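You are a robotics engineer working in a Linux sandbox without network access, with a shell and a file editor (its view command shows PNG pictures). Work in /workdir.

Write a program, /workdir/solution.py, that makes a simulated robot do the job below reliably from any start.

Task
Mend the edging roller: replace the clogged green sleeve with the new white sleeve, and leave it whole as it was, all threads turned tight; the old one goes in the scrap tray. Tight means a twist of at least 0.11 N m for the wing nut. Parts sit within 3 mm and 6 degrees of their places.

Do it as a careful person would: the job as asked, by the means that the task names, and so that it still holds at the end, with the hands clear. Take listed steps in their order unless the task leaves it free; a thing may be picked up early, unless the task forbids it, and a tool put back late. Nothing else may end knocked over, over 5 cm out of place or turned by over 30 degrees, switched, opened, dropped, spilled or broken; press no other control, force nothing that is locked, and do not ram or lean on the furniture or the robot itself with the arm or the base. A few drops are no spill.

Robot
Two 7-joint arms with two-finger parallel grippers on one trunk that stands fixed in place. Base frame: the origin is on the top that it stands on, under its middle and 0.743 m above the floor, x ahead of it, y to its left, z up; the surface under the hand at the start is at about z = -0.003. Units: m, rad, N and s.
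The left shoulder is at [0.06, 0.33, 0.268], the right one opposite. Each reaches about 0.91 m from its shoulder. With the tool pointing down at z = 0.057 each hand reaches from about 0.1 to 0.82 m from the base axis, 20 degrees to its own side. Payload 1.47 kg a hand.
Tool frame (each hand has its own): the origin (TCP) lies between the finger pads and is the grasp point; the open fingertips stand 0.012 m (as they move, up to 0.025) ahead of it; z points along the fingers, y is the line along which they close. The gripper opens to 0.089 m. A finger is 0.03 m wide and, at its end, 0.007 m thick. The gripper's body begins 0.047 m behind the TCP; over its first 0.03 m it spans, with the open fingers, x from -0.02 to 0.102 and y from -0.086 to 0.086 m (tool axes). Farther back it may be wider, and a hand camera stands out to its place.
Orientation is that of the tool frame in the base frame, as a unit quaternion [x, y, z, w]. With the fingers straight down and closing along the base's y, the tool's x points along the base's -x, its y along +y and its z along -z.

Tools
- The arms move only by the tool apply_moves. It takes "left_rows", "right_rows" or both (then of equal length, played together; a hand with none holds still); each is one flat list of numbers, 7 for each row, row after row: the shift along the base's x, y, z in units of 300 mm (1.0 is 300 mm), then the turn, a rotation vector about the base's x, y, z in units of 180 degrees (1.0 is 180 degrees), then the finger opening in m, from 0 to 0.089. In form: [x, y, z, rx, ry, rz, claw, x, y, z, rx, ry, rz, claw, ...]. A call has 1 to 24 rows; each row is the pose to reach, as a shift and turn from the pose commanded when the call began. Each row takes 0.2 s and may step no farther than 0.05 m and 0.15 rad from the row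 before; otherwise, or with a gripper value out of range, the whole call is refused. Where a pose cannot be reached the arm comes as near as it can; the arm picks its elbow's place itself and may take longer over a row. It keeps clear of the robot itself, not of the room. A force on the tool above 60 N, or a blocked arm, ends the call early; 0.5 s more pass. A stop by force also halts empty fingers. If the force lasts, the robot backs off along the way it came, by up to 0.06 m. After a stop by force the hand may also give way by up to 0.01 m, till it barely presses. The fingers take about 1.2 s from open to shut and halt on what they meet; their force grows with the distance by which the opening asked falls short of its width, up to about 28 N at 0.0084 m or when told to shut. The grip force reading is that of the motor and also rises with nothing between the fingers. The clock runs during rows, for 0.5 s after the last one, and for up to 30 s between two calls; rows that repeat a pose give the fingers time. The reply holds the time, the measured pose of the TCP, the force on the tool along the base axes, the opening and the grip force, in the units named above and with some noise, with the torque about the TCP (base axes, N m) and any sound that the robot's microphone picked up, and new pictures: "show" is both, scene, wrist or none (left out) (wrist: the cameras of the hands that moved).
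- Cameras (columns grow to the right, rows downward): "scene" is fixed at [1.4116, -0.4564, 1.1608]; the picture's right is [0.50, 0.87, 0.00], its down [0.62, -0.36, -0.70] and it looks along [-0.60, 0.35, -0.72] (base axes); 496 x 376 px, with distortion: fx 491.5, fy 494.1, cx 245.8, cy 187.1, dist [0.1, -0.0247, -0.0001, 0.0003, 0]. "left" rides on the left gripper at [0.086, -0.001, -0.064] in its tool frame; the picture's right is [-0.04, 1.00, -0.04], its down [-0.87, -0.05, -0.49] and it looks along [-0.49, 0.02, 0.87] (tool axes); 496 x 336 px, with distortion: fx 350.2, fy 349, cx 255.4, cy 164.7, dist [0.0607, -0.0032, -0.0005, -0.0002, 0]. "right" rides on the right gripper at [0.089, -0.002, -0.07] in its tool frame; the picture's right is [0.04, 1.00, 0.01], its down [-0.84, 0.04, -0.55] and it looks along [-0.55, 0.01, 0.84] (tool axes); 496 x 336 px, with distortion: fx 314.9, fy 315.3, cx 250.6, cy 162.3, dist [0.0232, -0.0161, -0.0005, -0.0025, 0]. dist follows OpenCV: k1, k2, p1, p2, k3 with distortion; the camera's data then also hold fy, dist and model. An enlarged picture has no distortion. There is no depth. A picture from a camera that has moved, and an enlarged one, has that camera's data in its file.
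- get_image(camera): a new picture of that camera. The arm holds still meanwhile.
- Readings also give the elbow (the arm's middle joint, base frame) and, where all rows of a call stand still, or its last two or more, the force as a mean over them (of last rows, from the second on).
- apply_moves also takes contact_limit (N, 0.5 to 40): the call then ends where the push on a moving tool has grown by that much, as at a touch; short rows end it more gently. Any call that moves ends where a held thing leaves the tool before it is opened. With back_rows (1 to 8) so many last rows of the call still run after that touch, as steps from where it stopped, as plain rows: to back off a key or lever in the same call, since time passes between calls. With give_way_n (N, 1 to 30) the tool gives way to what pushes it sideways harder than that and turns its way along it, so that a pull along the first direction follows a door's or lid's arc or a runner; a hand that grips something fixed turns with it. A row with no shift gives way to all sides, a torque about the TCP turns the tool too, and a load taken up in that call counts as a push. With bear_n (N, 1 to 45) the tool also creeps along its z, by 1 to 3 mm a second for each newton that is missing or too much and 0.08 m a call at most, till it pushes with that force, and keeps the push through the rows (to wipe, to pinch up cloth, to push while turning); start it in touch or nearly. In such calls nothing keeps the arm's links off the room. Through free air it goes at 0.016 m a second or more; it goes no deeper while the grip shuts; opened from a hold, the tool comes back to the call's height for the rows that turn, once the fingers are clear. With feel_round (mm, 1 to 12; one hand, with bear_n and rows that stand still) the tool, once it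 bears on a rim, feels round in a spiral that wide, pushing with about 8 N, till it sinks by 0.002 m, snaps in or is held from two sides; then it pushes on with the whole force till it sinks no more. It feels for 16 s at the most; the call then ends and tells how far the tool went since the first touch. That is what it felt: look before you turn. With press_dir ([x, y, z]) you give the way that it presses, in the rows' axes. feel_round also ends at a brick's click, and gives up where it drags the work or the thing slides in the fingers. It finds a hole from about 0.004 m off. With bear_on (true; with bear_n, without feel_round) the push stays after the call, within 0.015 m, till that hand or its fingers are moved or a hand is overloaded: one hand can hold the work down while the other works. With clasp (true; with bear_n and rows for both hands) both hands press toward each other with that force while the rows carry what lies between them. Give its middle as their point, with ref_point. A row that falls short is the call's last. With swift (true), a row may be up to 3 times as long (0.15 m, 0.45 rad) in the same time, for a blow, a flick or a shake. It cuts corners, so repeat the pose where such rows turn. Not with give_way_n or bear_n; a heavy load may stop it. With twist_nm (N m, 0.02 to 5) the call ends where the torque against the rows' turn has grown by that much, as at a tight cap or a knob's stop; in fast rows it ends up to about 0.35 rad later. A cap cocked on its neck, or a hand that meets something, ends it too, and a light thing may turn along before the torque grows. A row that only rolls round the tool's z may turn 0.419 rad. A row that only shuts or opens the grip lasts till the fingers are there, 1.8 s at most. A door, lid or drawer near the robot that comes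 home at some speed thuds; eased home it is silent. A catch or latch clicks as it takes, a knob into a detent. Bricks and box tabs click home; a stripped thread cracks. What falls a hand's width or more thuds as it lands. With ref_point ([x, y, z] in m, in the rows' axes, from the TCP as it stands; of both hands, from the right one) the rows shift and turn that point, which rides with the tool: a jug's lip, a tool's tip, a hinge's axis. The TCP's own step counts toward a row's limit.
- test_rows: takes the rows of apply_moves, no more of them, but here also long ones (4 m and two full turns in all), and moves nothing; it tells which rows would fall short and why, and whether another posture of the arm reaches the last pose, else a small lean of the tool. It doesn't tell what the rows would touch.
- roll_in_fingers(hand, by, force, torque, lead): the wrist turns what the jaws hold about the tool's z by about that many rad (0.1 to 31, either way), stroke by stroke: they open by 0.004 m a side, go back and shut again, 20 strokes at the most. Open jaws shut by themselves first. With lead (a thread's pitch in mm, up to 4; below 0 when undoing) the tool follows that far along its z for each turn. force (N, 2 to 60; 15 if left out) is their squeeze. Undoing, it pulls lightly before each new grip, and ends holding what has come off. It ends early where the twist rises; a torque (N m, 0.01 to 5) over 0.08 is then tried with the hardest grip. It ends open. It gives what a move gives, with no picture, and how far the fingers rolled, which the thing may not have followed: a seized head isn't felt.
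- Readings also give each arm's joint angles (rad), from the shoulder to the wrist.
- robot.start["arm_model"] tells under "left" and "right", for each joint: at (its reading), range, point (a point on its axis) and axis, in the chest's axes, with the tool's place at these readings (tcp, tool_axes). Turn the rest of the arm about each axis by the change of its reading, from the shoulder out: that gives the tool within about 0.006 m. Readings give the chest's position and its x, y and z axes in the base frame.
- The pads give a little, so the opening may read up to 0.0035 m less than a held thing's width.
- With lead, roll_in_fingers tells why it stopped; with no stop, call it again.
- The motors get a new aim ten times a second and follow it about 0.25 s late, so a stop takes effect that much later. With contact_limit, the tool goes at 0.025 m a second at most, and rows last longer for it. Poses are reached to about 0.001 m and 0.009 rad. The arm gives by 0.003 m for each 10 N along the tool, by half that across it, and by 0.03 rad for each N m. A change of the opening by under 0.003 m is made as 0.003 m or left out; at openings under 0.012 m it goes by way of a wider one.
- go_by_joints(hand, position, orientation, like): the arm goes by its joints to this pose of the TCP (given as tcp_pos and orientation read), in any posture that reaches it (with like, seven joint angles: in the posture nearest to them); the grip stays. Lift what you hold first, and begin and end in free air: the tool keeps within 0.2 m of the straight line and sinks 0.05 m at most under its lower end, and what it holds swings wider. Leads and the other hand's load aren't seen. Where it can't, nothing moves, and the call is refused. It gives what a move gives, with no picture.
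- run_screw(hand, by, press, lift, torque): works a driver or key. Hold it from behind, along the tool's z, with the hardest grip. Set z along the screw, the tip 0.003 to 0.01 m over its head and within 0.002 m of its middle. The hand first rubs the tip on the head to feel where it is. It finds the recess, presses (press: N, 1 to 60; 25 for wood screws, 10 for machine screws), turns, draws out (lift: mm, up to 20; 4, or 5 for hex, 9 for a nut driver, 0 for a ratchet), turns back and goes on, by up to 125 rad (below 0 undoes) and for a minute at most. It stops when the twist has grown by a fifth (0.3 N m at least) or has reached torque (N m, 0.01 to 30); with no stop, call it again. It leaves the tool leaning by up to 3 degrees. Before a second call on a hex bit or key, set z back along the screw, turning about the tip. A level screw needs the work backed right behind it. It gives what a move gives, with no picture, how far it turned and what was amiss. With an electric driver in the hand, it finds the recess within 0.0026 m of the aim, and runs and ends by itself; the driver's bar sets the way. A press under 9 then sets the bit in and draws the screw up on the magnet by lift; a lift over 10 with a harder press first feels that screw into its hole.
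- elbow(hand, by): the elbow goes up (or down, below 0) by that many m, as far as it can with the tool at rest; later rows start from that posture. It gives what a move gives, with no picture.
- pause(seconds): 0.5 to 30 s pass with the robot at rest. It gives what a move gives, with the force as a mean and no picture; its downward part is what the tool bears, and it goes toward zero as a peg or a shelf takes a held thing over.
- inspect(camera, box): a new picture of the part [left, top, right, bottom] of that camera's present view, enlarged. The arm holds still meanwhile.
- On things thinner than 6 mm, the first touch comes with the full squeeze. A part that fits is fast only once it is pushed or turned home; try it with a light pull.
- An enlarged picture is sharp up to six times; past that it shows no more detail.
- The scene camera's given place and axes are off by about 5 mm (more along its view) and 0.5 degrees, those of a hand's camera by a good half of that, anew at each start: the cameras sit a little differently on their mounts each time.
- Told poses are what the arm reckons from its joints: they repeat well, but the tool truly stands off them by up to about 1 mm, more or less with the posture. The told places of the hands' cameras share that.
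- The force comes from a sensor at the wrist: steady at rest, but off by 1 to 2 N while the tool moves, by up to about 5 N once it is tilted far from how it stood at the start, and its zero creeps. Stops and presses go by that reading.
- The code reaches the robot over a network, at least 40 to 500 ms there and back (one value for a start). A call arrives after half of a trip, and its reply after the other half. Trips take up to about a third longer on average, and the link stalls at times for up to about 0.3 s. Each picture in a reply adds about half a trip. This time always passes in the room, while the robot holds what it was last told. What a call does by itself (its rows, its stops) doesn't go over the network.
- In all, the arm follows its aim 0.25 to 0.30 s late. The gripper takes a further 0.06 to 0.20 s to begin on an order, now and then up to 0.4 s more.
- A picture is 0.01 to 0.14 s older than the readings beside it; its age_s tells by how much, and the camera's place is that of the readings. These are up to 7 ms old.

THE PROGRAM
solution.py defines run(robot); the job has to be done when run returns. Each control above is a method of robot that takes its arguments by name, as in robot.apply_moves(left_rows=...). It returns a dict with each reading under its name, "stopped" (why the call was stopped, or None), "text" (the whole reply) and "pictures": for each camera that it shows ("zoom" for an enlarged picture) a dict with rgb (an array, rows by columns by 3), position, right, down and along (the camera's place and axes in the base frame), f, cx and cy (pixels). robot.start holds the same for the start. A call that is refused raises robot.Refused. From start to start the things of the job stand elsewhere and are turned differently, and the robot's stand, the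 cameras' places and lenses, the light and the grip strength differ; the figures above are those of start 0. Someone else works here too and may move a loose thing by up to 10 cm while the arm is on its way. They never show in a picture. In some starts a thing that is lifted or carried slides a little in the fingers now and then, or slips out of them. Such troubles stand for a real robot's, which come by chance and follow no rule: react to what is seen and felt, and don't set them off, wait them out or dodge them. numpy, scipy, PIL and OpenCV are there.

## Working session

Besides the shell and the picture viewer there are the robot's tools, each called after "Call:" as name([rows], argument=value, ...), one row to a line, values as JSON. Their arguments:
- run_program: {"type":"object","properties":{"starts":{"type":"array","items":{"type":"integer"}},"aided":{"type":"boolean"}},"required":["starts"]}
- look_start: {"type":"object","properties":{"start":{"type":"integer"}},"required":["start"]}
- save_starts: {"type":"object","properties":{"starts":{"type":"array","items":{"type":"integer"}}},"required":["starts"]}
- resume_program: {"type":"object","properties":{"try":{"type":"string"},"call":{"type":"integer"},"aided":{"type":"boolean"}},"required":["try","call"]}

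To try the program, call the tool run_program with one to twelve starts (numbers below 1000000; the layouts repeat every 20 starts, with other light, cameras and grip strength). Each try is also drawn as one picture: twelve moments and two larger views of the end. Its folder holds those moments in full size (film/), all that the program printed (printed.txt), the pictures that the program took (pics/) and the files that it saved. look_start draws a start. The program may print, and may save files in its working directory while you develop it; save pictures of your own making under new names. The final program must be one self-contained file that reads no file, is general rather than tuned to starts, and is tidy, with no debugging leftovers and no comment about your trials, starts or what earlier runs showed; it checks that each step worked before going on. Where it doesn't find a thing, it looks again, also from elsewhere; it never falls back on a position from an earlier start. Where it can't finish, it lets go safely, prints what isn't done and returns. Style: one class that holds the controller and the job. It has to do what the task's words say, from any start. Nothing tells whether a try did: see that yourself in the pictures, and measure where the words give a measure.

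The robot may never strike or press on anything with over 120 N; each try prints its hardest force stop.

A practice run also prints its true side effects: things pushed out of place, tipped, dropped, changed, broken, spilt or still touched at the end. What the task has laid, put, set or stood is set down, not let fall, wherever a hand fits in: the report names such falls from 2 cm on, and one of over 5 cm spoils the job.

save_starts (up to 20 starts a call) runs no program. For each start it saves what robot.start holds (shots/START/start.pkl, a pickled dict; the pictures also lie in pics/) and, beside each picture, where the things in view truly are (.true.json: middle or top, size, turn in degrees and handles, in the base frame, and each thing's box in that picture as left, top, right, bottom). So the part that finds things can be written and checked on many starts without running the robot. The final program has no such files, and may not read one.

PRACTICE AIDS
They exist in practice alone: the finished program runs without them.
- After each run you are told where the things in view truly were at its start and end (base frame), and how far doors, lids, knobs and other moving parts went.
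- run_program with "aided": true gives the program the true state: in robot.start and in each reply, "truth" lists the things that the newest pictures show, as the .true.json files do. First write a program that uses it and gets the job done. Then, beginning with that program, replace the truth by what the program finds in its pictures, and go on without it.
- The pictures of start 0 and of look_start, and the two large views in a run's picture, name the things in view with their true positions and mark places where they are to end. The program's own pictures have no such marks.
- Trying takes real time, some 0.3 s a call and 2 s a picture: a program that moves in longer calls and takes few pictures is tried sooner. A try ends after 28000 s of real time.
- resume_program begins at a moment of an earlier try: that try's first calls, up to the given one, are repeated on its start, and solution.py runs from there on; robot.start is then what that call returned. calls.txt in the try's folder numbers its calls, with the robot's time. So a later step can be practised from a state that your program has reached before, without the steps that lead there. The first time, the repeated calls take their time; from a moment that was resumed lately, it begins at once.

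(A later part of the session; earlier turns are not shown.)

```bash
cd /workdir; ls; wc -l dev/vision.py dev/job.py dev/tail.py; cat dev/job.py
```

```text
__pycache__
dev
inj.sh
lg.sh
mk.sh
mont.py
pics
rs.sh
runs
short.sh
shots
solution.py
start0
tmp
  343 dev/vision.py
  971 dev/job.py
   73 dev/tail.py
 1387 total


def tool_axes(azimuth, tilt=0.0):
    """The tool's axes with its camera toward azimuth; tilt swings the fingers that way from straight down."""
    return turned(UP * azimuth) @ np.diag([1.0, -1.0, -1.0]) @ turned([0, tilt, 0])


def nearest(angle, to, period=2 * np.pi):
    """The angle, changed by whole periods to lie as near as can be to another."""
    return (angle - to + period / 2) % period + to - period / 2


def bearing_of(vector):
    return np.arctan2(vector[1], vector[0])


def with_height(point, z):
    return np.array([point[0], point[1], z])


def hand_balls(position, azimuth, tilt, opening):
    """Balls (x, y, z, radius) that fill out the hand in this pose."""
    balls = [(0.085, 0, -0.075, 0.03), (0.045, 0, -0.09, 0.035), *((0, 0, -z, 0.055) for z in (0.13, 0.2, 0.27))]
    for side in (-1, 1):
        balls += [(0, side * 0.035, -0.09, 0.045), (0, side * (opening / 2 + 0.02), -0.03, 0.024)]
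        balls += [(x, side * (opening / 2 + 0.004), 0.015, 0.008) for x in (-0.009, 0.009)]
    balls = np.array(balls)
    return np.column_stack([position + balls[:, :3] @ tool_axes(azimuth, tilt).T, balls[:, 3]])


def within_reach(hand, position):
    """The nearest place to this one from which the hand, fingers down, can still rise a little."""
    outward = with_height(position - SHOULDER[hand], 0)
    reach = np.sqrt(ARM_LENGTH ** 2 - (position[2] + 0.05 + HAND_LENGTH - SHOULDER[hand][2]) ** 2)
    return position - unit(outward) * max(np.linalg.norm(outward) - reach, 0)


def require(condition, complaint):
    if not condition:
        raise RuntimeError(complaint)


class RollerRepair:
    """The robot's controller and the job. A step that fails raises RuntimeError and is tried again."""

    def __init__(self, robot):
        self.robot = robot
        self.reading = robot.start
        self.aim, self.aim_axes, self.lens = {}, {}, {}
        self.rows = []
        self.lens_error = {LEFT: np.zeros(6), RIGHT: np.zeros(6)}
        for hand in (LEFT, RIGHT):
            self.adopt_measured_pose(hand, WIDE_OPEN)
            position, axes = self.measured(hand)
            view = make_view(robot.start["pictures"][hand])
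            self.lens[hand] = dict(view, eye=(view["eye"] - position) @ axes, axes=axes.T @ view["axes"])
        self.held = {LEFT: None, RIGHT: None}
        self.hold = {}                      # the foot of the held part in each hand's frame
        self.grip_width = {}
        self.scale = 1.0
        self.axle = np.zeros(3)             # where the axle's line meets the board
        self.handle = None                  # bearing of the roller's handle
        self.tray = None
        self.vantages = cycle(VANTAGES)
        self.stack = {}                     # the height of each part on the axle, from the bottom up
        self.loose = {}                     # the spot on which each loose part rests
        self.lost = None                    # a part that has to be looked for
        self.unloaded = robot.start         # the readings from just before the nut was gripped
        self.calibrated = self.scrapped = self.tight = self.finished = False

    # Moving

    def call(self, control, **arguments):
        reply = getattr(self.robot, control)(**arguments)
        if "left_tcp_pos" in reply:
            self.reading = reply
        return reply

    def measured(self, hand):
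        return (np.array(self.reading[hand + "_tcp_pos"]),
                Rotation.from_quat(self.reading[hand + "_orientation"]).as_matrix())

    def gap(self, hand):
        return self.reading[hand + "_finger_gap"]

    def force(self, hand):
        return np.array(self.reading[hand + "_ft_force"])

    @staticmethod
    def neutral(hand, position):
        """The azimuth at which the wrist is in the middle of its range."""
        return bearing_of(position - SHOULDER[hand])

    def adopt_measured_pose(self, hand, opening):
        position, axes = self.measured(hand)
        azimuth = nearest(bearing_of(axes[:, 1]) + np.pi / 2, self.neutral(hand, position))
        self.aim[hand] = np.r_[position, azimuth, np.arctan2(axes[2, 0], -axes[2, 2]), opening]
        self.aim_axes[hand] = axes

    def plan(self, hand, to=None, by=0.0, azimuth=None, tilt=None, opening=None, step=0.04, turn_step=0.4):
        """Add a straight leg to the next move. A row is x, y, z, azimuth, tilt and opening."""
        if not self.rows and not np.allclose(self.aim_axes[hand], tool_axes(*self.aim[hand][3:5])):
            self.rows = [self.aim[hand]]
        start = self.rows[-1] if self.rows else self.aim[hand]
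        end = np.r_[(start[:3] if to is None else to) + by,
                    [old if new is None else new for old, new in zip(start[3:], (azimuth, tilt, opening))]]
        end[5] = np.clip(end[5], 0, WIDE_OPEN)
        shift, turn = np.linalg.norm((end - start)[:3]), np.linalg.norm((end - start)[3:5])
        if shift > 2 * MM or max(abs(start[4]), abs(end[4])) > 0.005:
            turn_step = min(turn_step, 0.14)
        count = int(np.ceil(max(shift / step, turn / turn_step, 1)))
        self.rows += list(np.linspace(np.r_[start[:5], end[5]], end, count + 1)[1:])

    def move(self, hand, feel=None, **leg):
        """Play the planned legs and this one. Tells whether a stop that was asked for in feel ended it."""
        self.plan(hand, **leg)
        rows, self.rows = self.rows, []
        for batch in np.array_split(rows, (len(rows) + 23) // 24):
            start, end = self.aim[hand], batch[-1]
            numbers = [np.r_[(row[:3] - start[:3]) / 0.3,
                             Rotation.from_matrix(tool_axes(*row[3:5]) @ self.aim_axes[hand].T).as_rotvec() / np.pi,
                             row[5]] for row in batch]
            reply = self.call("apply_moves", **{hand + "_rows": np.ravel(numbers).tolist()}, **(feel or {}))
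            stopped, position = reply["stopped"], self.measured(hand)[0]
            self.aim[hand], self.aim_axes[hand] = end.copy(), tool_axes(*end[3:5])
            if stopped and "row's line" in stopped:
                way = unit((end - start)[:3])
                self.aim[hand][:3] = start[:3] + way * ((position - start[:3]) @ way)
            elif stopped or "out of reach" in reply["text"]:
                self.adopt_measured_pose(hand, end[5])
            self.check_grip(hand)
            if stopped:
                require(feel, f"the {hand} hand was stopped on its way")
                return True
            require(feel or np.linalg.norm(position - end[:3]) < 0.015, f"the {hand} hand cannot reach its place")
        return False

    def creep(self, hand, to, limit=5.0, step=5 * MM):
        """Go slowly toward a place, and tell whether a touch ended it."""
        return self.move(hand, {"contact_limit": limit}, to=to, step=step)

    def travel(self, hand, position, azimuth=None, opening=None):
        """Go above a place, high enough to pass over everything; an empty hand points its fingers down."""
        hanging = -self.to_foot(hand)[2] if self.held[hand] else 0.0
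        high = with_height(position, max(self.level(AXLE_TIP) + max(0.06, hanging + 0.024), position[2]))
        high = high if self.held[hand] else within_reach(hand, high)
        if self.aim[hand][2] < high[2] - 0.02:
            self.plan(hand, to=within_reach(hand, with_height(self.aim[hand], high[2])))
        middle = self.neutral(hand, position)
        limits = middle - ROLL_RANGE, middle + ROLL_RANGE
        self.plan(hand, to=high, tilt=None if self.held[hand] else 0.0, azimuth=np.clip(self.aim[hand][3], *limits),
                  opening=opening)
        self.plan(hand, azimuth=None if azimuth is None else np.clip(nearest(azimuth, middle), *limits))
        self.move(hand)
        reached, axes = self.measured(hand)
        self.aim[hand][:3] = np.clip(high, reached - BACKLASH, reached + BACKLASH)
        if not np.allclose(axes, self.aim_axes[hand], atol=0.015):
            self.aim_axes[hand] = axes
        self.untwist(hand)

    def swing(self, hand, position, azimuth, tilt, like=None):
        """Go to a pose by the joints, if there is a way; the posture is the one given, or all in one plane."""
        joints = self.reading[hand + "_joint angles"]
        middle, side = self.neutral(hand, position), 1 if hand == LEFT else -1
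        plain = [-side * middle, 0.0, 0.0, joints[3], 0.0, joints[5], side * (azimuth - middle)]
        with suppress(self.robot.Refused):
            reply = self.call("go_by_joints", hand=hand, position=position.tolist(), like=like or plain,
                              orientation=Rotation.from_matrix(tool_axes(azimuth, tilt)).as_quat().tolist())
            self.aim[hand][:5], self.aim_axes[hand] = [*position, azimuth, tilt], tool_axes(azimuth, tilt)
            arrived = not reply["stopped"] and np.linalg.norm(self.measured(hand)[0] - position) < 0.015
            if not arrived:
                self.adopt_measured_pose(hand, self.aim[hand][5])
            self.check_grip(hand)
            require(arrived, f"the {hand} hand was stopped on its way")

    def untwist(self, hand):
        """If the upper arm has drifted round, turn it back, lest the shoulder reach its stop."""
        joints = self.reading[hand + "_joint angles"]
        if abs(joints[2]) > 0.45:
            aim = self.aim[hand].copy()
            for like in (joints, None):
                self.swing(hand, aim[:3] + UP * 0.05, *aim[3:5], like)
            self.move(hand, to=aim[:3])

    def width(self, name):
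        return GRIP[name][1] * self.scale * MM

    def close_on(self, hand, name, grip=GRIP):
        self.grip_width[hand] = grip[name][1] * self.scale * MM
        self.move(hand, opening=0.0)
        require(self.grips(hand), f"the fingers missed the {name}")

    def grips(self, hand):
        return abs(self.gap(hand) - self.grip_width[hand]) < min(4 * MM, 0.6 * self.grip_width[hand])

    def take(self, hand, name, foot, grip=GRIP):
        """Grip a part whose foot is at this place; from now on it rides with the hand."""
        self.close_on(hand, name, grip)
        self.held[hand] = name
        self.hold[hand] = (foot - self.measured(hand)[0]) @ self.aim_axes[hand] * [1, 0, 1]
        self.loose.pop(name, None)
        self.stack.pop(name, None)

    def to_foot(self, hand):
        """The way from the TCP to the foot of the part that the hand holds."""
        return self.aim_axes[hand] @ self.hold[hand]

    def check_grip(self, hand):
        name = self.held[hand]
        if name and not self.grips(hand):
            self.held[hand] = None
            self.mark_lost(name, self.aim[hand])
            raise RuntimeError(f"the {name} slipped out of the fingers")

    def mark_lost(self, name, place):
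        self.lost = name
        self.stack.pop(name, None)
        self.loose[name] = with_height(place, self.level(0))

    def release(self, hand):
        self.held[hand] = None
        self.move(hand, opening=self.gap(hand) + 0.02)

    def withdraw(self, hand):
        """Open the hand, draw it back along its fingers and take it to its place of rest."""
        if np.linalg.norm(self.aim[hand][:3] - REST[hand]) < 0.01:
            return
        if self.aim[hand][5] == 0:
            self.release(hand)
        if self.aim[hand][2] < self.level(AXLE_TIP) + 0.05:
            self.move(hand, by=-self.aim_axes[hand][:, 2] * 0.08, step=0.02)
        elif hand == LEFT:
            with suppress(RuntimeError):
                self.untwist(hand)
        if hand == RIGHT and abs(self.aim[hand][4]) > 0.5:
            self.move(hand, to=REST[hand], tilt=0.0)
        self.rest(hand)

    def rest(self, hand):
        """Take the hand aside, with its camera out of the other arm's way."""
        self.travel(hand, REST[hand], self.neutral(hand, REST[hand]))

    # Knowing the place

    def level(self, height):
        """The z of a height above the board that is given in the roller's proportions."""
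        return self.axle[2] + height * self.scale * MM

    def on_axle(self, height):
        return with_height(self.axle, self.level(height))

    def length(self, name):
        return PROFILE[name][-1][0] * self.scale * MM

    def middle(self, name, pose):
        return pose["origin"] + pose["axes"][:, 2] * self.length(name) / 2

    def grip_height(self, name):
        """How far the TCP is above the foot of a part that the fingers hold from above."""
        return GRIP[name][0] * self.scale * MM + fingertip(self.width(name))

    def clearance(self, balls, ignored=None):
        """The least distance between the balls and the things on the board."""
        along, across = heading(self.handle), heading(self.handle + np.pi / 2)
        posts = [(self.axle + (along * u + across * v + UP * top) * self.scale * MM, radius)
                 for u, v, radius, top in FRAME[ignored == "axle":]]
        posts += [(spot + UP * (self.length(name) + 9 * MM), RADIUS[name])
                  for name, spot in self.loose.items() if name != ignored]
        return min(np.min(np.maximum(np.linalg.norm(balls[:, :2] - top[:2], axis=1) - radius * self.scale * MM,
                                     balls[:, 2] - top[2]) - balls[:, 3]) for top, radius in posts)

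    def roomiest(self, position, azimuths, opening, ignored=None, tilts=(0.0,)):
        """The first azimuth at which the hand has ample room, or else the best; and that room."""
        hands = [np.vstack([hand_balls(position, azimuth, tilt, opening) for tilt in tilts]) for azimuth in azimuths]
        rooms = [min(self.clearance(balls, ignored), AMPLE) for balls in hands]
        return azimuths[np.argmax(rooms)], max(rooms)

    def azimuths(self, hand, position):
        """The azimuths that the wrist allows at a place, the nearest to the present one first."""
        allowed = self.neutral(hand, position) + np.linspace(-ROLL_RANGE, ROLL_RANGE, 29)
        return sorted(allowed, key=lambda azimuth: abs(azimuth - self.aim[hand][3]))

    def azimuths_along(self, direction, position):
        """The azimuths that the left wrist allows at a place for closing the fingers across a direction."""
        return [azimuth for azimuth in bearing_of(direction) + np.arange(-2, 3) * np.pi
                if abs(azimuth - self.neutral(LEFT, position)) < ROLL_RANGE]

    def free_spot(self, hand, name, tipped=0.0):
        """A place on the board with room for a part and the hand, and the hand's azimuth there.

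        A hand that is to be tipped over comes from the left, so that its arm stays away from the roller.
        """
        tilts = [-0.4 * tipped, 0.0, tipped] if tipped else [self.aim[hand][4]]
        choices = []
        for across, along in product((-0.1, 0.1, -0.035, 0.035), np.arange(-0.03, -0.25, -0.01)):
            spot = self.axle + heading(self.handle) * along + heading(self.handle + np.pi / 2) * across
< truncated lines 317-671 >
...EFT, "nut")

    def regrip_nut(self, azimuth):
        """Let go of the wings, turn back to this azimuth and take them again."""
        self.plan(LEFT, opening=0.05 * self.scale)
        self.move(LEFT, azimuth=azimuth)
        self.unloaded = self.reading
        self.close_on(LEFT, "nut")

    def nut_load(self, sensor):
        """The upright part of the force or torque that the gripped nut puts on the left hand."""
        return self.reading[sensor][2] - self.unloaded[sensor][2]

    def plan_turn(self, azimuth, turn_step=0.4):
        """Plan a turn of the gripped nut that follows the thread."""
        self.plan(LEFT, by=UP * PITCH * (azimuth - self.aim[LEFT][3]) / (2 * np.pi), azimuth=azimuth, turn_step=turn_step)

    def nut_holds(self):
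        """Pull lightly at the nut; if the thread holds it, go back."""
        for pulled in (2 * MM, 4 * MM):
            self.move(LEFT, by=UP * 2 * MM)
            if self.nut_load("left_ft_force") < -1.3:
                self.plan(LEFT, by=-UP * pulled)
                return True
        return False

    def unscrew_nut(self):
        """Undo the nut in half turns till it comes free in the fingers."""
        middle = self.neutral(LEFT, self.axle)
        self.grip_nut()
        self.tight = False
        for _ in range(MOST_STROKES):
            self.plan_turn(middle + np.pi / 2)
            if not self.nut_holds():
                self.take(LEFT, "nut", self.aim[LEFT][:3] - UP * self.grip_height("nut"))
                return
            self.regrip_nut(middle - np.pi / 2)
        raise RuntimeError("the wing nut does not come off")

    def grip_on_axle(self, name):
        """Take hold of the top part; the plug is eased out while the right hand holds the sleeve."""
        if self.stack[name] == SEAT[name]:
            self.check_stack()
        self.travel(LEFT, self.axle, opening=self.width(name) + (14 + 2 * BORE[name]) * MM)
        if name == "plug":
            self.steady_sleeve()
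        foot = self.on_axle(self.stack[name])
        require(not self.creep(LEFT, foot + UP * self.grip_height(name)), f"the fingers met something above the {name}")
        self.take(LEFT, name, foot)
        if name == "plug":
            self.move(LEFT, by=UP * 0.016, step=MM)

    def lift_clear(self, hand):
        """Raise the held part above the axle's tip, and tell whether it came freely."""
        rise = self.level(AXLE_TIP) + 0.018 - (self.aim[hand][:3] + self.to_foot(hand))[2]
        return rise < MM or not self.creep(hand, self.aim[hand][:3] + UP * rise, 15.0)

    def take_off(self, name):
        """Take the top part off the axle and park it, clear of the other loose parts as they stand now."""
        for other in list(self.loose):
            self.find(other)
        if name == "nut":
            self.unscrew_nut()
        else:
            self.grip_on_axle(name)
        require(self.lift_clear(LEFT), f"the {name} sticks on the axle")
        self.withdraw(RIGHT)
        self.park(LEFT)

    def steady_sleeve(self):
        """Hold the sleeve from the side with the right hand, whose camera hangs below the left hand."""
        middle = self.on_axle(112)
        azimuth = self.roomiest(middle, np.arange(-110, -69, 10) * DEG, 0.08, "axle", [-55 * DEG])[0]
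        self.travel(LEFT, self.axle, azimuth + np.pi)
        self.plan(RIGHT, azimuth=azimuth, opening=0.078)
        self.move(RIGHT, to=middle + heading(azimuth) * 0.088 + UP * 0.04, tilt=-55 * DEG)
        require(not self.creep(RIGHT, middle + heading(azimuth) * 8 * MM, 6.0), "the right hand met something")
        self.close_on(RIGHT, "old sleeve")

    def grip_old_sleeve(self):
        """Take the old sleeve with the right hand, tilted outward so that it reaches as far as the tray."""
        if "old sleeve" in self.stack:
            self.check_stack()
            foot = self.on_axle(self.stack["old sleeve"])
        else:
            foot = self.find("old sleeve")["origin"]
        self.rest(LEFT)
        azimuth = self.neutral(RIGHT, foot)
        grasp = foot + UP * 87 * self.scale * MM - heading(azimuth) * 4 * MM
        self.swing(RIGHT, with_height(grasp - heading(azimuth) * 0.06, REST[RIGHT][2]), azimuth, 0.0)
        self.plan(RIGHT, to=grasp - heading(azimuth) * 0.06 + UP * 0.09, azimuth=azimuth, tilt=45 * DEG, opening=0.08)
        self.move(RIGHT, to=grasp - heading(azimuth) * 0.06 + UP * 0.025, step=0.02)
        require(not self.creep(RIGHT, grasp, 6.0), "the right hand met something")
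        self.take(RIGHT, "old sleeve", foot)

    def face_tray(self, place):
        """Bring the tilted right hand to where its camera looks ahead at this place."""
        azimuth = self.neutral(RIGHT, place)
        self.move(RIGHT, to=with_height(place - heading(azimuth) * 0.19, self.level(AXLE_TIP) + 0.115),
                  azimuth=azimuth, tilt=45 * DEG)

    def locate_tray(self):
        """Find the tray, looking first beyond the roller's handle."""
        last = self.axle + heading(self.handle) * 0.33 if self.tray is None else self.tray
        for place in sorted(last + grid(LEVEL, [0.1, 0.2], 0.1), key=lambda place: np.linalg.norm(place - last)):
            if np.linalg.norm((place - SHOULDER[RIGHT])[:2]) < 0.93:
                self.face_tray(place)
                score, found = find_tray(self.look(RIGHT, place, 0.4), place, self.handle, 0.08)
                if score > 0.72:
                    self.tray = found
                    return
        raise RuntimeError("the scrap tray is nowhere to be seen")

    def stand_in_tray(self):
        self.locate_tray()
        azimuth = self.neutral(RIGHT, self.tray)
        spot = self.tray - heading(self.handle + 1.2) * 0.015 + UP * 4 * MM
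        standing = spot - tool_axes(azimuth, 45 * DEG) @ self.hold[RIGHT]
        self.plan(RIGHT, to=standing + UP * 0.135 - heading(azimuth) * 0.03, azimuth=azimuth)
        self.move(RIGHT, to=standing + UP * 0.055, step=0.02)
        self.creep(RIGHT, standing - UP * 0.012, 4.0, 3 * MM)
        require(self.aim[RIGHT][2] < standing[2] + 0.02, "the old sleeve met the tray's rim")
        self.mark_lost("old sleeve", spot)
        self.release(RIGHT)
        self.move(RIGHT, by=UP * 0.03 - self.aim_axes[RIGHT][:, 2] * 0.07, step=0.02)

    def sleeve_in_tray(self):
        """Whether the right hand's camera sees the old sleeve in the tray, from one side or another."""
        for aside in (0.0, -0.06, 0.06):
            self.face_tray(self.tray + heading(self.handle + np.pi / 2) * aside)
            seen = self.sight_resting("old sleeve", self.tray + UP * 4 * MM, 0.04, 0.9, RIGHT)
            if seen:
                break
        self.withdraw(RIGHT)
        return seen

    def scrap_sleeve(self):
        """Lift the old sleeve off the axle, stand it in the tray and see that it is there."""
        if not self.held[RIGHT]:
            self.grip_old_sleeve()
        require(self.lift_clear(RIGHT), "the old sleeve sticks on the axle")
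        self.stand_in_tray()
        self.find_lost()

    # Putting it together

    def put_on(self, name):
        """Check the stack so far, then fetch the next part and set it on the axle."""
        self.check_stack()
        require(self.start_nut() if name == "nut" else self.slip_on(name), f"the {name} does not go onto the axle")
        self.stack[name] = SEAT[name] + (SLACK[name] if name == "plug" else 0)
        self.plan(LEFT, to=with_height(self.aim[LEFT], self.measured(LEFT)[0][2] + 0.5 * MM))
        self.release(LEFT)
        self.move(LEFT, by=UP * 0.025, step=0.015)

    def bring(self, name, azimuth=None):
        """Fetch a part and hold it just above the axle."""
        self.pick_up(name)
        self.travel(LEFT, self.axle, azimuth)
        self.move(LEFT, to=self.on_axle(AXLE_TIP) + UP * 0.015 - self.to_foot(LEFT), step=0.02)

    def lower(self, highest, push):
        """Lower the held part till it bears or is well below a level, and tell whether it got below."""
        self.creep(LEFT, with_height(self.aim[LEFT], highest - 8 * MM - self.to_foot(LEFT)[2]), push, 2.5 * MM)
        return self.held_foot()[2] < highest

    def slip_on(self, name):
        """Lower a part over the axle, feeling round wherever a push gains nothing; tell whether it is seated."""
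        self.bring(name)
        highest, stalled = self.level(SEAT[name] + SLACK[name]), False
        for push in (4.0, *[10.0] * 7):
            before = self.held_foot()[2]
            if stalled:
                self.feel_for_hole(3 if before > self.level(AXLE_TIP - 6) else 1)
            elif not self.lower(highest, push):
                self.note_slide()
            if self.held_foot()[2] < highest:
                return True
            stalled = not stalled and self.held_foot()[2] > before - 2 * MM
        return False

    def start_nut(self):
        """Set the nut on the end of the thread, and tell whether it went over the axle's tip."""
        self.travel(LEFT, self.axle, opening=0.0)
        tip = self.touch_down(self.level(AXLE_TIP))
        self.bring("nut", self.neutral(LEFT, self.axle) + 80 * DEG)
        return self.lower(tip - 2 * MM, 4.0) or self.lower(tip - 2 * MM, 10.0) or self.feel_for_hole(3)

    def held_foot(self):
        return self.measured(LEFT)[0] + self.to_foot(LEFT)

    def note_slide(self):
        """See how far the part in the left hand has slid down between the fingers."""
        name, foot, axes = self.held[LEFT], self.held_foot(), turned(UP * self.aim[LEFT][3])
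        view = self.look(LEFT, foot + UP * self.length(name) * 0.7, 2.5 * max(RADIUS[name], 20) * MM)
        shifts = grid([UP, axes[:, 1]], [8 * MM, MM], 0.2 * MM) - UP * 6 * MM
        scores = match(view, {name: 0}, foot, axes, self.scale, shifts, 1.0)
        if scores.max() > 0.8 * LEAST_SCORE[name]:
            self.hold[LEFT][2] -= shifts[scores.argmax(), 2]

    def feel_for_hole(self, width):
        """Feel round with the held part, then ease the sideways push; tell whether the axle holds it."""
        self.plan(LEFT)
        self.plan(LEFT)
        found = self.move(LEFT, {"bear_n": 8, "feel_round": width}) and "two sides" in self.reading["text"]
        self.adopt_measured_pose(LEFT, 0.0)
        self.move(LEFT, by=with_height(self.force(LEFT), 0) * 0.2 * MM)
        return found

    def press_plug(self):
        """Push the plug home with the fingertips, on both sides of the axle."""
        home = self.level(SEAT["guard"])
        self.travel(LEFT, self.axle, opening=0.018)
        for push in (20.0, 36.0):
            self.creep(LEFT, with_height(self.axle, home + 0.02), 4.0)
            self.creep(LEFT, with_height(self.axle, home + 0.01), push, 1.3 * MM)
            self.move(LEFT, by=UP * 0.015)
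            if self.touch_down(home) < home + 1.5 * MM:
                self.stack["plug"] = SEAT["plug"]
                return
        raise RuntimeError("the plug does not go home")

    def tighten_nut(self):
        """Turn the nut down in half turns; wherever it bears, go on slowly."""
        middle = self.neutral(LEFT, self.axle)
        self.grip_nut()
        for _ in range(MOST_STROKES):
            self.plan_turn(middle - np.pi / 2, 0.14)
            if self.move(LEFT, {"twist_nm": SNUG}) or self.nut_load("left_wrist_torque") > SNUG:
                self.tight = self.nip_up()
            if self.tight:
                self.release(LEFT)
                self.move(LEFT, by=UP * 0.025, step=0.015)
                return
            if self.aim[LEFT][3] < middle - 60 * DEG:
                self.regrip_nut(self.aim[LEFT][3] + np.pi)
        raise RuntimeError("the wing nut does not come tight")

    def nip_up(self):
        """Turn the nut in small steps for as long as it bears, and tell whether it came tight."""
        twists = [SNUG]
        while max(twists[-8:]) >= SNUG and twists[-1] < TIGHT and len(twists) < 70:
            self.move(LEFT, azimuth=self.aim[LEFT][3] - 0.012)
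            twists.append(self.nut_load("left_wrist_torque"))
        return twists[-1] >= TIGHT

    def check_nut(self):
        """See that the tight nut sits on the spacer; if it has jammed higher up, take it off again."""
        self.finished = self.read_nut(self.check_stack())["origin"][2] < self.level(SEAT["nut"]) + 2.5 * MM
        if not self.finished:
            self.take_off("nut")
            raise RuntimeError("the wing nut came tight above the spacer")

    # The job

    def free_left_hand(self):
        """Set down what the left hand carries; a part that sticks on the axle is left there."""
        self.rows = []
        name = self.held[LEFT]
        if name and not self.lift_clear(LEFT):
            self.mark_lost(name, self.axle)
            self.release(LEFT)
        if not self.held[RIGHT]:
            self.withdraw(RIGHT)
        if self.held[LEFT]:
            self.park(LEFT)
        self.withdraw(LEFT)

    def clear_hands(self):
        """Set down what the hands hold and take them away, as far as that can be done."""
        with suppress(RuntimeError, self.robot.Refused):
            self.free_left_hand()
        with suppress(RuntimeError, self.robot.Refused):
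            if self.held[RIGHT] and self.lift_clear(RIGHT):
                self.park(RIGHT)
            self.withdraw(RIGHT)

    def next_step(self):
        """Do what the state of the work calls for."""
        if not self.calibrated:
            self.measure_roller()
        top, foot = list(self.stack.items())[-1]
        if self.lost:
            self.find_lost()
        elif not self.scrapped and top in ("hub", "old sleeve"):
            self.scrap_sleeve()
        elif not self.scrapped or foot > SEAT[top] + SLACK[top]:
            self.take_off(top)
        elif top == "plug" and foot > SEAT[top]:
            self.press_plug()
        elif top != "nut":
            self.put_on(MENDED[len(self.stack)])
        elif not self.tight:
            self.tighten_nut()
        else:
            self.check_nut()

    def undone(self):
        fitted = self.stack if self.scrapped else MENDED[:2]
        return ", ".join([*([] if self.scrapped else ["scrap the old sleeve"]),
                          *(f"fit the {name}" for name in MENDED if name not in fitted), "tighten and check the nut"])

    def run(self):
        troubles = []
        while not self.finished:
            try:
                if troubles:
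                    self.free_left_hand()
                while not self.finished:
                    self.next_step()
            except (RuntimeError, self.robot.Refused) as trouble:
                troubles.append(str(trouble))
                if len(troubles) >= MOST_TROUBLES or troubles.count(str(trouble)) >= MOST_REPEATS:
                    break
        self.clear_hands()
        if not self.finished:
            print(f"Stopped, as {troubles[-1]}. Not done: {self.undone()}.")


def run(robot):
    RollerRepair(robot).run()
```

```bash
cd /workdir; cat dev/vision.py
```

```text
"""Replace the clogged sleeve of an edging roller.

The left hand, fingers down, takes the parts off the upright axle, parks them on the board and
puts them back. The right hand holds the old sleeve while the plug is drawn, and scraps it.
Parts are found by matching their outlines with the edges in the hand cameras' pictures.
"""
from contextlib import suppress
from itertools import cycle, islice, product

import cv2
import numpy as np
from scipy.ndimage import map_coordinates
from scipy.optimize import least_squares
from scipy.spatial.transform import Rotation

MM = 0.001
DEG = np.pi / 180
UP = np.array([0.0, 0.0, 1.0])
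UPRIGHT = np.eye(3)
LEVEL = np.eye(3)[:2]

# Proportions of the parts in mm, as (height, outer radius) from the foot up, and their bores.
# The roller's actual size is measured and scales them all.
SLEEVE = [(0, 22), (4, 27.2), (96, 27.2), (100, 22)]
PROFILE = {
    "axle": [(34, 3), (178.5, 3), (180, 2)],
    "hub": [(0, 23), (4, 23), (4, 17.5), (14.8, 17.5), (18, 14.5)],
    "old sleeve": SLEEVE,
    "new sleeve": SLEEVE,
    "plug": [(0, 14.5), (3, 17.5), (14, 17.5), (14, 23), (22, 23), (23, 22)],
    "guard": [(0, 29), (3, 29), (3, 11.9), (12, 11)],
    "spacer": [(0, 8.8), (8.4, 8.8), (9, 8.4)],
    "nut": [(0, 7.3), (11.4, 6)],
}
BORE = {"axle": 0, "hub": 3.3, "old sleeve": 17.8, "new sleeve": 17.8, "plug": 3.1, "guard": 3.4,
        "spacer": 3.3, "nut": 3.2}
WING = np.array([(6.4, 3.2), (11.5, 3.5), (18.3, 12.4), (17.5, 18.9), (14.9, 20.6), (9.2, 19), (5.6, 11.9)])
WING_THICKNESS = 3.2
TRAY_RIM = 0.032
BOARD_THICKNESS = 6 * MM
# Height of each part's foot above the board in the finished roller.
SEAT = {"axle": 0, "hub": 34, "old sleeve": 38, "new sleeve": 38, "plug": 124, "guard": 147,
        "spacer": 159, "nut": 169}
MENDED = ["axle", "hub", "new sleeve", "plug", "guard", "spacer", "nut"]
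AXLE_TIP = 180
GUARD_DISC = 150
SCALES = np.arange(0.88, 1.13, 0.04)
RADIUS = {"old sleeve": 28, "new sleeve": 28, "plug": 23, "guard": 29, "spacer": 9, "nut": 19}
# The least score of an outline in a close view that counts as seeing the part.
LEAST_SCORE = {"old sleeve": 0.34, "new sleeve": 0.34, "plug": 0.38, "guard": 0.38, "spacer": 0.39, "nut": 0.23}
# The ways in which a part can rest: how far its axis leans (degrees), and the height of its middle.
RESTS = {"old sleeve": {0: 50, 90: 27}, "new sleeve": {0: 50, 90: 27}, "plug": {0: 11.5}, "guard": {0: 6},
         "spacer": {0: 4.5, 90: 8.8}, "nut": {0: 5.7, 120: 8, 180: 14.9}}
# Where a part is gripped from above: the fingertips' height over its foot, and its width there.
GRIP = {"old sleeve": (81, 53), "new sleeve": (81, 53), "plug": (14.4, 45), "guard": (4.1, 22.6),
        "spacer": (1.2, 18), "nut": (13.1, 3.1)}
# Where a part is gripped when it lies on its side: the place along its axis, and its width there.
SIDE_GRIP = {"old sleeve": (75, 53), "new sleeve": (75, 53), "spacer": (17, 18), "nut": (12.4, 36)}
# How far above its seat a part may stop when it is lowered lightly over the axle.
SLACK = {"hub": 0, "new sleeve": 3, "plug": 15, "guard": 3, "spacer": 3, "nut": 11}
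# Upright cylinders round the stack, the frame, the vice, their base and the leaflet: place along
# and across the handle, radius and top.
FRAME = [(0, 0, 30, 190), (42, 0, 6, 95), (80, 0, 10, 100), (120, 0, 15, 110), (200, 0, 70, 120),
         *((u, v, 36, 19) for u in (-25, 20, 65, 110) for v in (-28, 28)), (220, 300, 120, 280)]
PITCH = 1.2 * MM
SNUG, TIGHT = 0.055, 0.24      # N m: the nut begins to bear; it is tight, with a margin over what is asked
MOST_STROKES = 24
MOST_TROUBLES, MOST_REPEATS = 14, 4

LEFT, RIGHT = "left", "right"
SHOULDER = {LEFT: np.array([0.06, 0.33, 0.268]), RIGHT: np.array([0.06, -0.33, 0.268])}
REST = {LEFT: np.array([0.35, 0.27, 0.35]), RIGHT: np.array([0.34, -0.52, 0.35])}
VANTAGES = np.array([[0.32, 0.04, 0.41], [0.32, 0.16, 0.41], [0.36, -0.08, 0.41], [0.22, 0.04, 0.41]])
ARM_LENGTH, HAND_LENGTH = 0.715, 0.26      # from the shoulder to the wrist, and on to the TCP
WIDE_OPEN = 0.089
BACKLASH = 0.6 * MM
ROLL_RANGE = 145 * DEG
LOW_TILT = 64 * DEG            # the most tilt at which the hand clears the board
LEAN = -15 * DEG               # the tilt at which the hand gets at a part close beside the roller
ENOUGH, AMPLE = 0.005, 0.018   # room round the hand


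def unit(v):
    return v / np.maximum(np.linalg.norm(v, axis=-1, keepdims=True), 1e-12)


def turned(rotation_vector):
    return Rotation.from_rotvec(rotation_vector).as_matrix()


def heading(angle):
    """Level unit vectors at these angles from the x axis."""
    return np.stack([np.cos(angle), np.sin(angle), np.zeros_like(angle, dtype=float)], -1)


def make_view(picture, error=np.zeros(6)):
    """A picture as a pinhole view, corrected for the camera's error (shift and turn in its own axes)."""
    focal = np.array([picture["f"], picture.get("fy", picture["f"])])
    centre = np.array([picture["cx"], picture["cy"]])
    rgb = picture["rgb"]
    if picture.get("dist") is not None:
        matrix = np.array([[focal[0], 0, centre[0]], [0, focal[1], centre[1]], [0, 0, 1]])
        rgb = cv2.undistort(rgb, matrix, np.array(picture["dist"], float))
    axes = np.column_stack([picture["right"], picture["down"], picture["along"]])
    view = {"rgb": rgb, "eye": np.array(picture["position"]), "axes": axes, "focal": focal, "centre": centre}
    smooth = cv2.GaussianBlur(np.log(rgb.astype(np.float32) + 25), (0, 0), 1.0)
    gx, gy = cv2.Sobel(smooth, -1, 1, 0), cv2.Sobel(smooth, -1, 0, 1)
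    energy = (gx * gx + gy * gy).sum(2)
    view["edges"] = np.dstack([(gx * gx - gy * gy).sum(2), (2 * gx * gy).sum(2)])
    view["noise"] = 6 * float(np.quantile(energy, 0.4))
    view["field"] = view["edges"] / (cv2.dilate(energy, np.ones((3, 3))) + view["noise"])[..., None]
    return corrected(view, error)


def corrected(view, error):
    return dict(view, eye=view["eye"] + view["axes"] @ error[:3], axes=view["axes"] @ turned(error[3:]))


def project(view, points):
    local = (points - view["eye"]) @ view["axes"]
    return local[..., :2] / np.maximum(local[..., 2:], 1e-3) * view["focal"] + view["centre"]


def crossing(eyes, points):
    """Where the lines of sight from these eyes through these points come nearest to each other."""
    across = [np.eye(3) - np.outer(ray, ray) for ray in unit(np.subtract(points, eyes))]
    return np.linalg.solve(sum(across), sum(a @ eye for a, eye in zip(across, eyes)))


def lean_of(pose):
    """The angle between a part's axis and the upright, in whole degrees."""
    return round(np.arccos(np.clip(pose["axes"][2, 2], -1, 1)) / DEG)


def attitudes(name, middle, lean):
    """The part's middle and axes for all the distinct ways that it can be turned while it leans by this angle."""
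    span = 1 if lean == 0 and name != "nut" else 180 if lean % 90 == 0 else 360
    return [(middle, turned(UP * yaw * DEG) @ turned([lean * DEG, 0, 0])) for yaw in range(0, span, 4)]


def inside(name, points):
    """Which points (mm, in the part's own frame) lie in its material."""
    heights, radii = np.array(PROFILE[name], float).T
    r, z = np.hypot(points[..., 0], points[..., 1]), points[..., 2]
    solid = (r < np.interp(z, heights, radii, left=0, right=0) - 0.1) & (r > BORE[name] + 0.1)
    if name == "nut":
        x = np.abs(points[..., 0])
        low = np.interp(x, *WING[:3].T, left=99, right=99)
        high = np.interp(x, *WING[:1:-1].T)
        solid |= (np.abs(points[..., 1]) < WING_THICKNESS / 2 - 0.1) & (z > low + 0.1) & (z < high - 0.1)
    return solid


def part_edges(name, eye, spacing):
    """Points and tangents along a part's rims and silhouette for an eye in its own frame (mm)."""
    profile = PROFILE[name]
    rims = [(profile[0][0], BORE[name]), (profile[-1][0], BORE[name])]
    bearing, distance = np.arctan2(eye[1], eye[0]), np.hypot(eye[0], eye[1])
    if profile is not SLEEVE:
        rims += profile
    elif abs(eye[2] - 50) < distance:
        rims += profile[::3]
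    points, tangents, lines = [], [], []
    for z, r in rims:
        if r > 0:
            around = heading(np.linspace(0, 2 * np.pi, int(2 * np.pi * np.sqrt(12 * r) / spacing), endpoint=False))
            points.append(around * r + UP * z)
            tangents.append(np.cross(UP, around))
    for (z0, r0), (z1, r1) in zip(profile, profile[1:]):
        if z1 - z0 > 5:
            grazing = (r0 + (r1 - r0) * (eye[2] - z0) / (z1 - z0)) / max(distance, 1e-6)
            if abs(grazing) < 1:
                for side in heading(bearing + np.array([-1, 1]) * np.arccos(grazing)):
                    lines.append((side * r0 + UP * z0, side * r1 + UP * z1))
    if name == "nut":
        for x_sign in (-1, 1):
            for y in (-WING_THICKNESS / 2, WING_THICKNESS / 2):
                corners = np.array([(x_sign * x, y, z) for x, z in WING])
                lines += zip(corners, corners[1:])
    for a, b in lines:
        count = int(np.clip(np.linalg.norm(b - a) / spacing, 1, 40 / spacing))
        points.append(a + np.outer((np.arange(count) + 0.5) / count, b - a))
        tangents.append(np.tile(unit(b - a), (count, 1)))
    return np.vstack(points), np.vstack(tangents)


def in_fingers(points, gap):
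    """Which points (tool frame) lie in the fingers, with a small margin."""
    x, y, z = np.abs(points[..., 0]), np.abs(points[..., 1]) - gap / 2, fingertip(gap) - points[..., 2]
    return (x < 16.5 * MM) & (z > -0.5 * MM) & (y > -0.3 * MM) & (y < np.where(z < 14 * MM, 8 * MM, 16 * MM))


def fingertip(gap):
    """How far the fingertips stand ahead of the TCP at this opening; they swing on links."""
    return np.sqrt(0.055 ** 2 - (gap / 2 - 0.009) ** 2) - 0.030


def outline(view, model, origin, axes, scale, spacing):
    """The edges of a model ({part: height of its foot}) that this view can see, in the model's frame (m)."""
    eye = (view["eye"] - origin) @ axes / (scale * MM)
    edges = [part_edges(name, eye - UP * foot, spacing) for name, foot in model.items()]
    points = np.vstack([p + UP * foot for (p, _), foot in zip(edges, model.values())])
    tangents = np.vstack([t for _, t in edges])
    rays = points[:, None] + unit(eye - points)[:, None] * np.geomspace(0.7, 110, 60)[:, None]
    hidden = np.any([inside(name, rays - UP * foot).any(1) for name, foot in model.items()], 0)
    if "hand" in view:
        tcp, tool, gap = view["hand"]
        hidden |= in_fingers((origin + rays @ axes.T * scale * MM - tcp) @ tool, gap).any(1)
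    return points[~hidden] * MM, tangents[~hidden]


def edge_normals(view, points, tangents):
    """Pixel positions of edge points, their normals in the picture, and those at twice the angle."""
    pixels = project(view, points)
    along = unit(project(view, points + tangents * 1e-4) - pixels)
    nx, ny = along[..., 1], -along[..., 0]
    return pixels, np.stack([nx, ny], -1), np.stack([nx * nx - ny * ny, 2 * nx * ny], -1)


def grid(directions, reaches, step):
    """Shifts on a regular grid along the given directions."""
    ticks = [np.arange(-round(reach / step), round(reach / step) + 1) * step for reach in reaches]
    return np.stack(np.meshgrid(*ticks), -1).reshape(-1, len(ticks)) @ np.array(directions)


def match(view, model, origin, axes, scale, shifts, spacing=2.5):
    """How well the model's outline agrees with the picture's edges (at most 1) for each shift.

    For a lone part the direction of edge that agrees least counts, lest a few straight lines pass for it.
    """
    points, tangents = outline(view, model, origin, axes, scale, spacing)
    if len(points) < 8:
        return np.zeros(len(shifts))
    points, tangents = origin + points @ axes.T * scale, tangents @ axes.T
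    doubled = edge_normals(view, points, tangents)[2]
    shares = np.maximum(doubled @ heading(np.arange(8) * np.pi / 4)[:, :2].T, 0.05 if len(model) == 1 else 1)
    weights = (doubled[..., None] * (shares / shares.sum(0))[:, None]).reshape(-1, 8).astype(np.float32)
    to_pixels = view["axes"] @ np.array([[view["focal"][0], 0, 0], [0, view["focal"][1], 0], [*view["centre"], 1]])
    points = ((points - view["eye"]) @ to_pixels).T.astype(np.float32)
    scores = []
    for batch in np.array_split((shifts @ to_pixels).astype(np.float32), len(shifts) // 500 + 1):
        x, y, depth = (np.add.outer(batch[:, k], points[k]) for k in range(3))
        found = cv2.remap(view["field"], x / depth, y / depth, cv2.INTER_LINEAR)
        scores.append((found.reshape(len(batch), -1) @ weights).min(1))
    return np.concatenate(scores)


def scan(view, model, centre, reach, axes, scale):
    """The best score of the model within reach of centre on the same level, and where it has it."""
    if np.any(np.abs(project(view, centre) - np.array(view["rgb"].shape[1::-1]) / 2) > 400):
        return 0.0, centre
    step = 1.3 * np.linalg.norm(centre + UP * max(model.values()) * MM - view["eye"]) / view["focal"][0]
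    shifts = grid(LEVEL, [reach] * 2, step)
    scores = match(view, model, centre, axes, scale, shifts, 3 * len(model) ** 0.5)
    return scores.max(), centre + shifts[scores.argmax()]


def refine(views, model, origin, axes, scale, freedoms):
    """Fit the model to the nearest edges in the views.

    Each row of freedoms is one way in which the fit may change, sized by its likely amount: the
    model's shift (3), turn (3) and scale (1), then the camera's error (6). Returns the fit, with
    the share of the outline that lies on an edge as its quality.
    """
    def placed(amounts):
        change = amounts @ freedoms
        return origin + change[:3], turned(change[3:6]) @ axes, scale + change[6], change[7:]

    def misfits(amounts, pairs):
        at, turn, size, error = placed(amounts)
        return np.concatenate([((project(corrected(view, error), at + points @ turn.T * size) - found) * normals).sum(1)
                               for view, points, found, normals in pairs])

    amounts = np.zeros(len(freedoms))
    for band in (5, 4, 3, 2, 2):
        at, turn, size, error = placed(amounts)
        offsets = np.arange(-band, band + 0.01, 0.25)
        pairs, total = [], 0
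        for view in views:
            points, tangents = outline(corrected(view, error), model, at, turn, size, 1.0)
            pixels, normals, doubled = edge_normals(corrected(view, error), at + points @ turn.T * size, tangents @ turn.T)
            across = pixels[:, None] + normals[:, None] * offsets[:, None]
            strength = sum(map_coordinates(view["edges"][..., k], [across[..., 1], across[..., 0]], order=3, prefilter=False)
                           * doubled[:, k:k + 1] for k in range(2))
            inner = strength[:, 1:-1]
            peaks = (inner >= strength[:, :-2]) & (inner > strength[:, 2:]) & (inner > view["noise"] / 2)
            best = np.argmax(peaks * np.abs(inner) ** 0.25 * np.exp(-(offsets[1:-1] / band) ** 2), 1)
            seen = peaks.any(1)
            pairs.append((view, points[seen], (pixels + normals * offsets[best + 1, None])[seen], normals[seen]))
            total += len(points)
        for _ in range(3):
            weights = 1 / np.hypot(1, misfits(amounts, pairs) * 3 / band)
            amounts = least_squares(lambda a: np.r_[misfits(a, pairs) * weights, a], amounts).x
    at, turn, size, error = placed(amounts)
    quality = np.sum(np.abs(misfits(amounts, pairs)) < 1.2) / max(total, 20)
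    return {"origin": at, "axes": turn, "scale": size, "error": error, "quality": quality}


def freedom(shifts=(), turns=(), scale=0.0, camera=False):
    """The rows of freedoms for refine."""
    rows = [np.r_[s, np.zeros(10)] for s in shifts] + [np.r_[np.zeros(3), t, np.zeros(7)] for t in turns]
    if scale:
        rows.append(np.eye(13)[6] * scale)
    if camera:
        rows += list(np.eye(13)[7:] * np.array([2 * MM] * 3 + [0.25 * DEG] * 3)[:, None])
    return np.array(rows)


def colours(view, points):
    """Logarithmic colours of a two-dimensional table of points."""
    pixels = np.clip(project(view, points), -9, 9999).astype(np.float32)
    return np.log(cv2.remap(view["rgb"], pixels, None, cv2.INTER_LINEAR, borderMode=cv2.BORDER_REPLICATE) + 15.0)


def find_handle(view, axle, scale):
    """How clearly a red bar leads away from the axle, and its bearing."""
    bearings = np.arange(-180, 180, 0.5) * DEG
    line = axle + (heading(bearings)[:, None] * np.linspace(0.11, 0.19, 20)[:, None] + UP * 0.095) * scale

    def redness(aside):
        colour = colours(view, line + heading(bearings + np.pi / 2)[:, None] * aside)
        return colour[..., 0] - colour[..., 1]

    bar = np.mean([redness(aside * MM) for aside in range(-10, 11, 4)], 0)
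    scores = (bar - np.maximum(redness(-0.022), redness(0.022))).mean(1)
    return scores.max(), bearings[scores.argmax()]


def find_tray(view, centre, bearing, reach):
    """How clearly (at most 1) a dark rectangle of the tray's size lies near centre, and its middle."""
    cell, best = 2 * MM, (0.0, centre)
    ticks = np.arange(-reach - 0.1, reach + 0.1, cell)
    for angle in bearing + np.arange(-24, 25, 6) * DEG:
        points = centre + ticks[:, None, None] * heading(angle) + ticks[:, None] * heading(angle + np.pi / 2)
        red = colours(view, points + UP * TRAY_RIM * 0.8)[..., 0]
        scores = 0
        for axis, halves, window in ((0, range(28, 36), (61, 1)), (1, range(34, 43), (1, 49))):
            rise = cv2.blur(np.clip(np.roll(red, -2, axis) - np.roll(red, 2, axis), -0.5, 0.5), window)
            scores += np.max([np.roll(rise, -half, axis) - np.roll(rise, half, axis) for half in halves], 0) / 2
        scores, points = scores[46:-46, 46:-46], points[46:-46, 46:-46].reshape(-1, 3)
        if scores.max() > best[0]:
            best = scores.max(), points[scores.argmax()]
    return best
```

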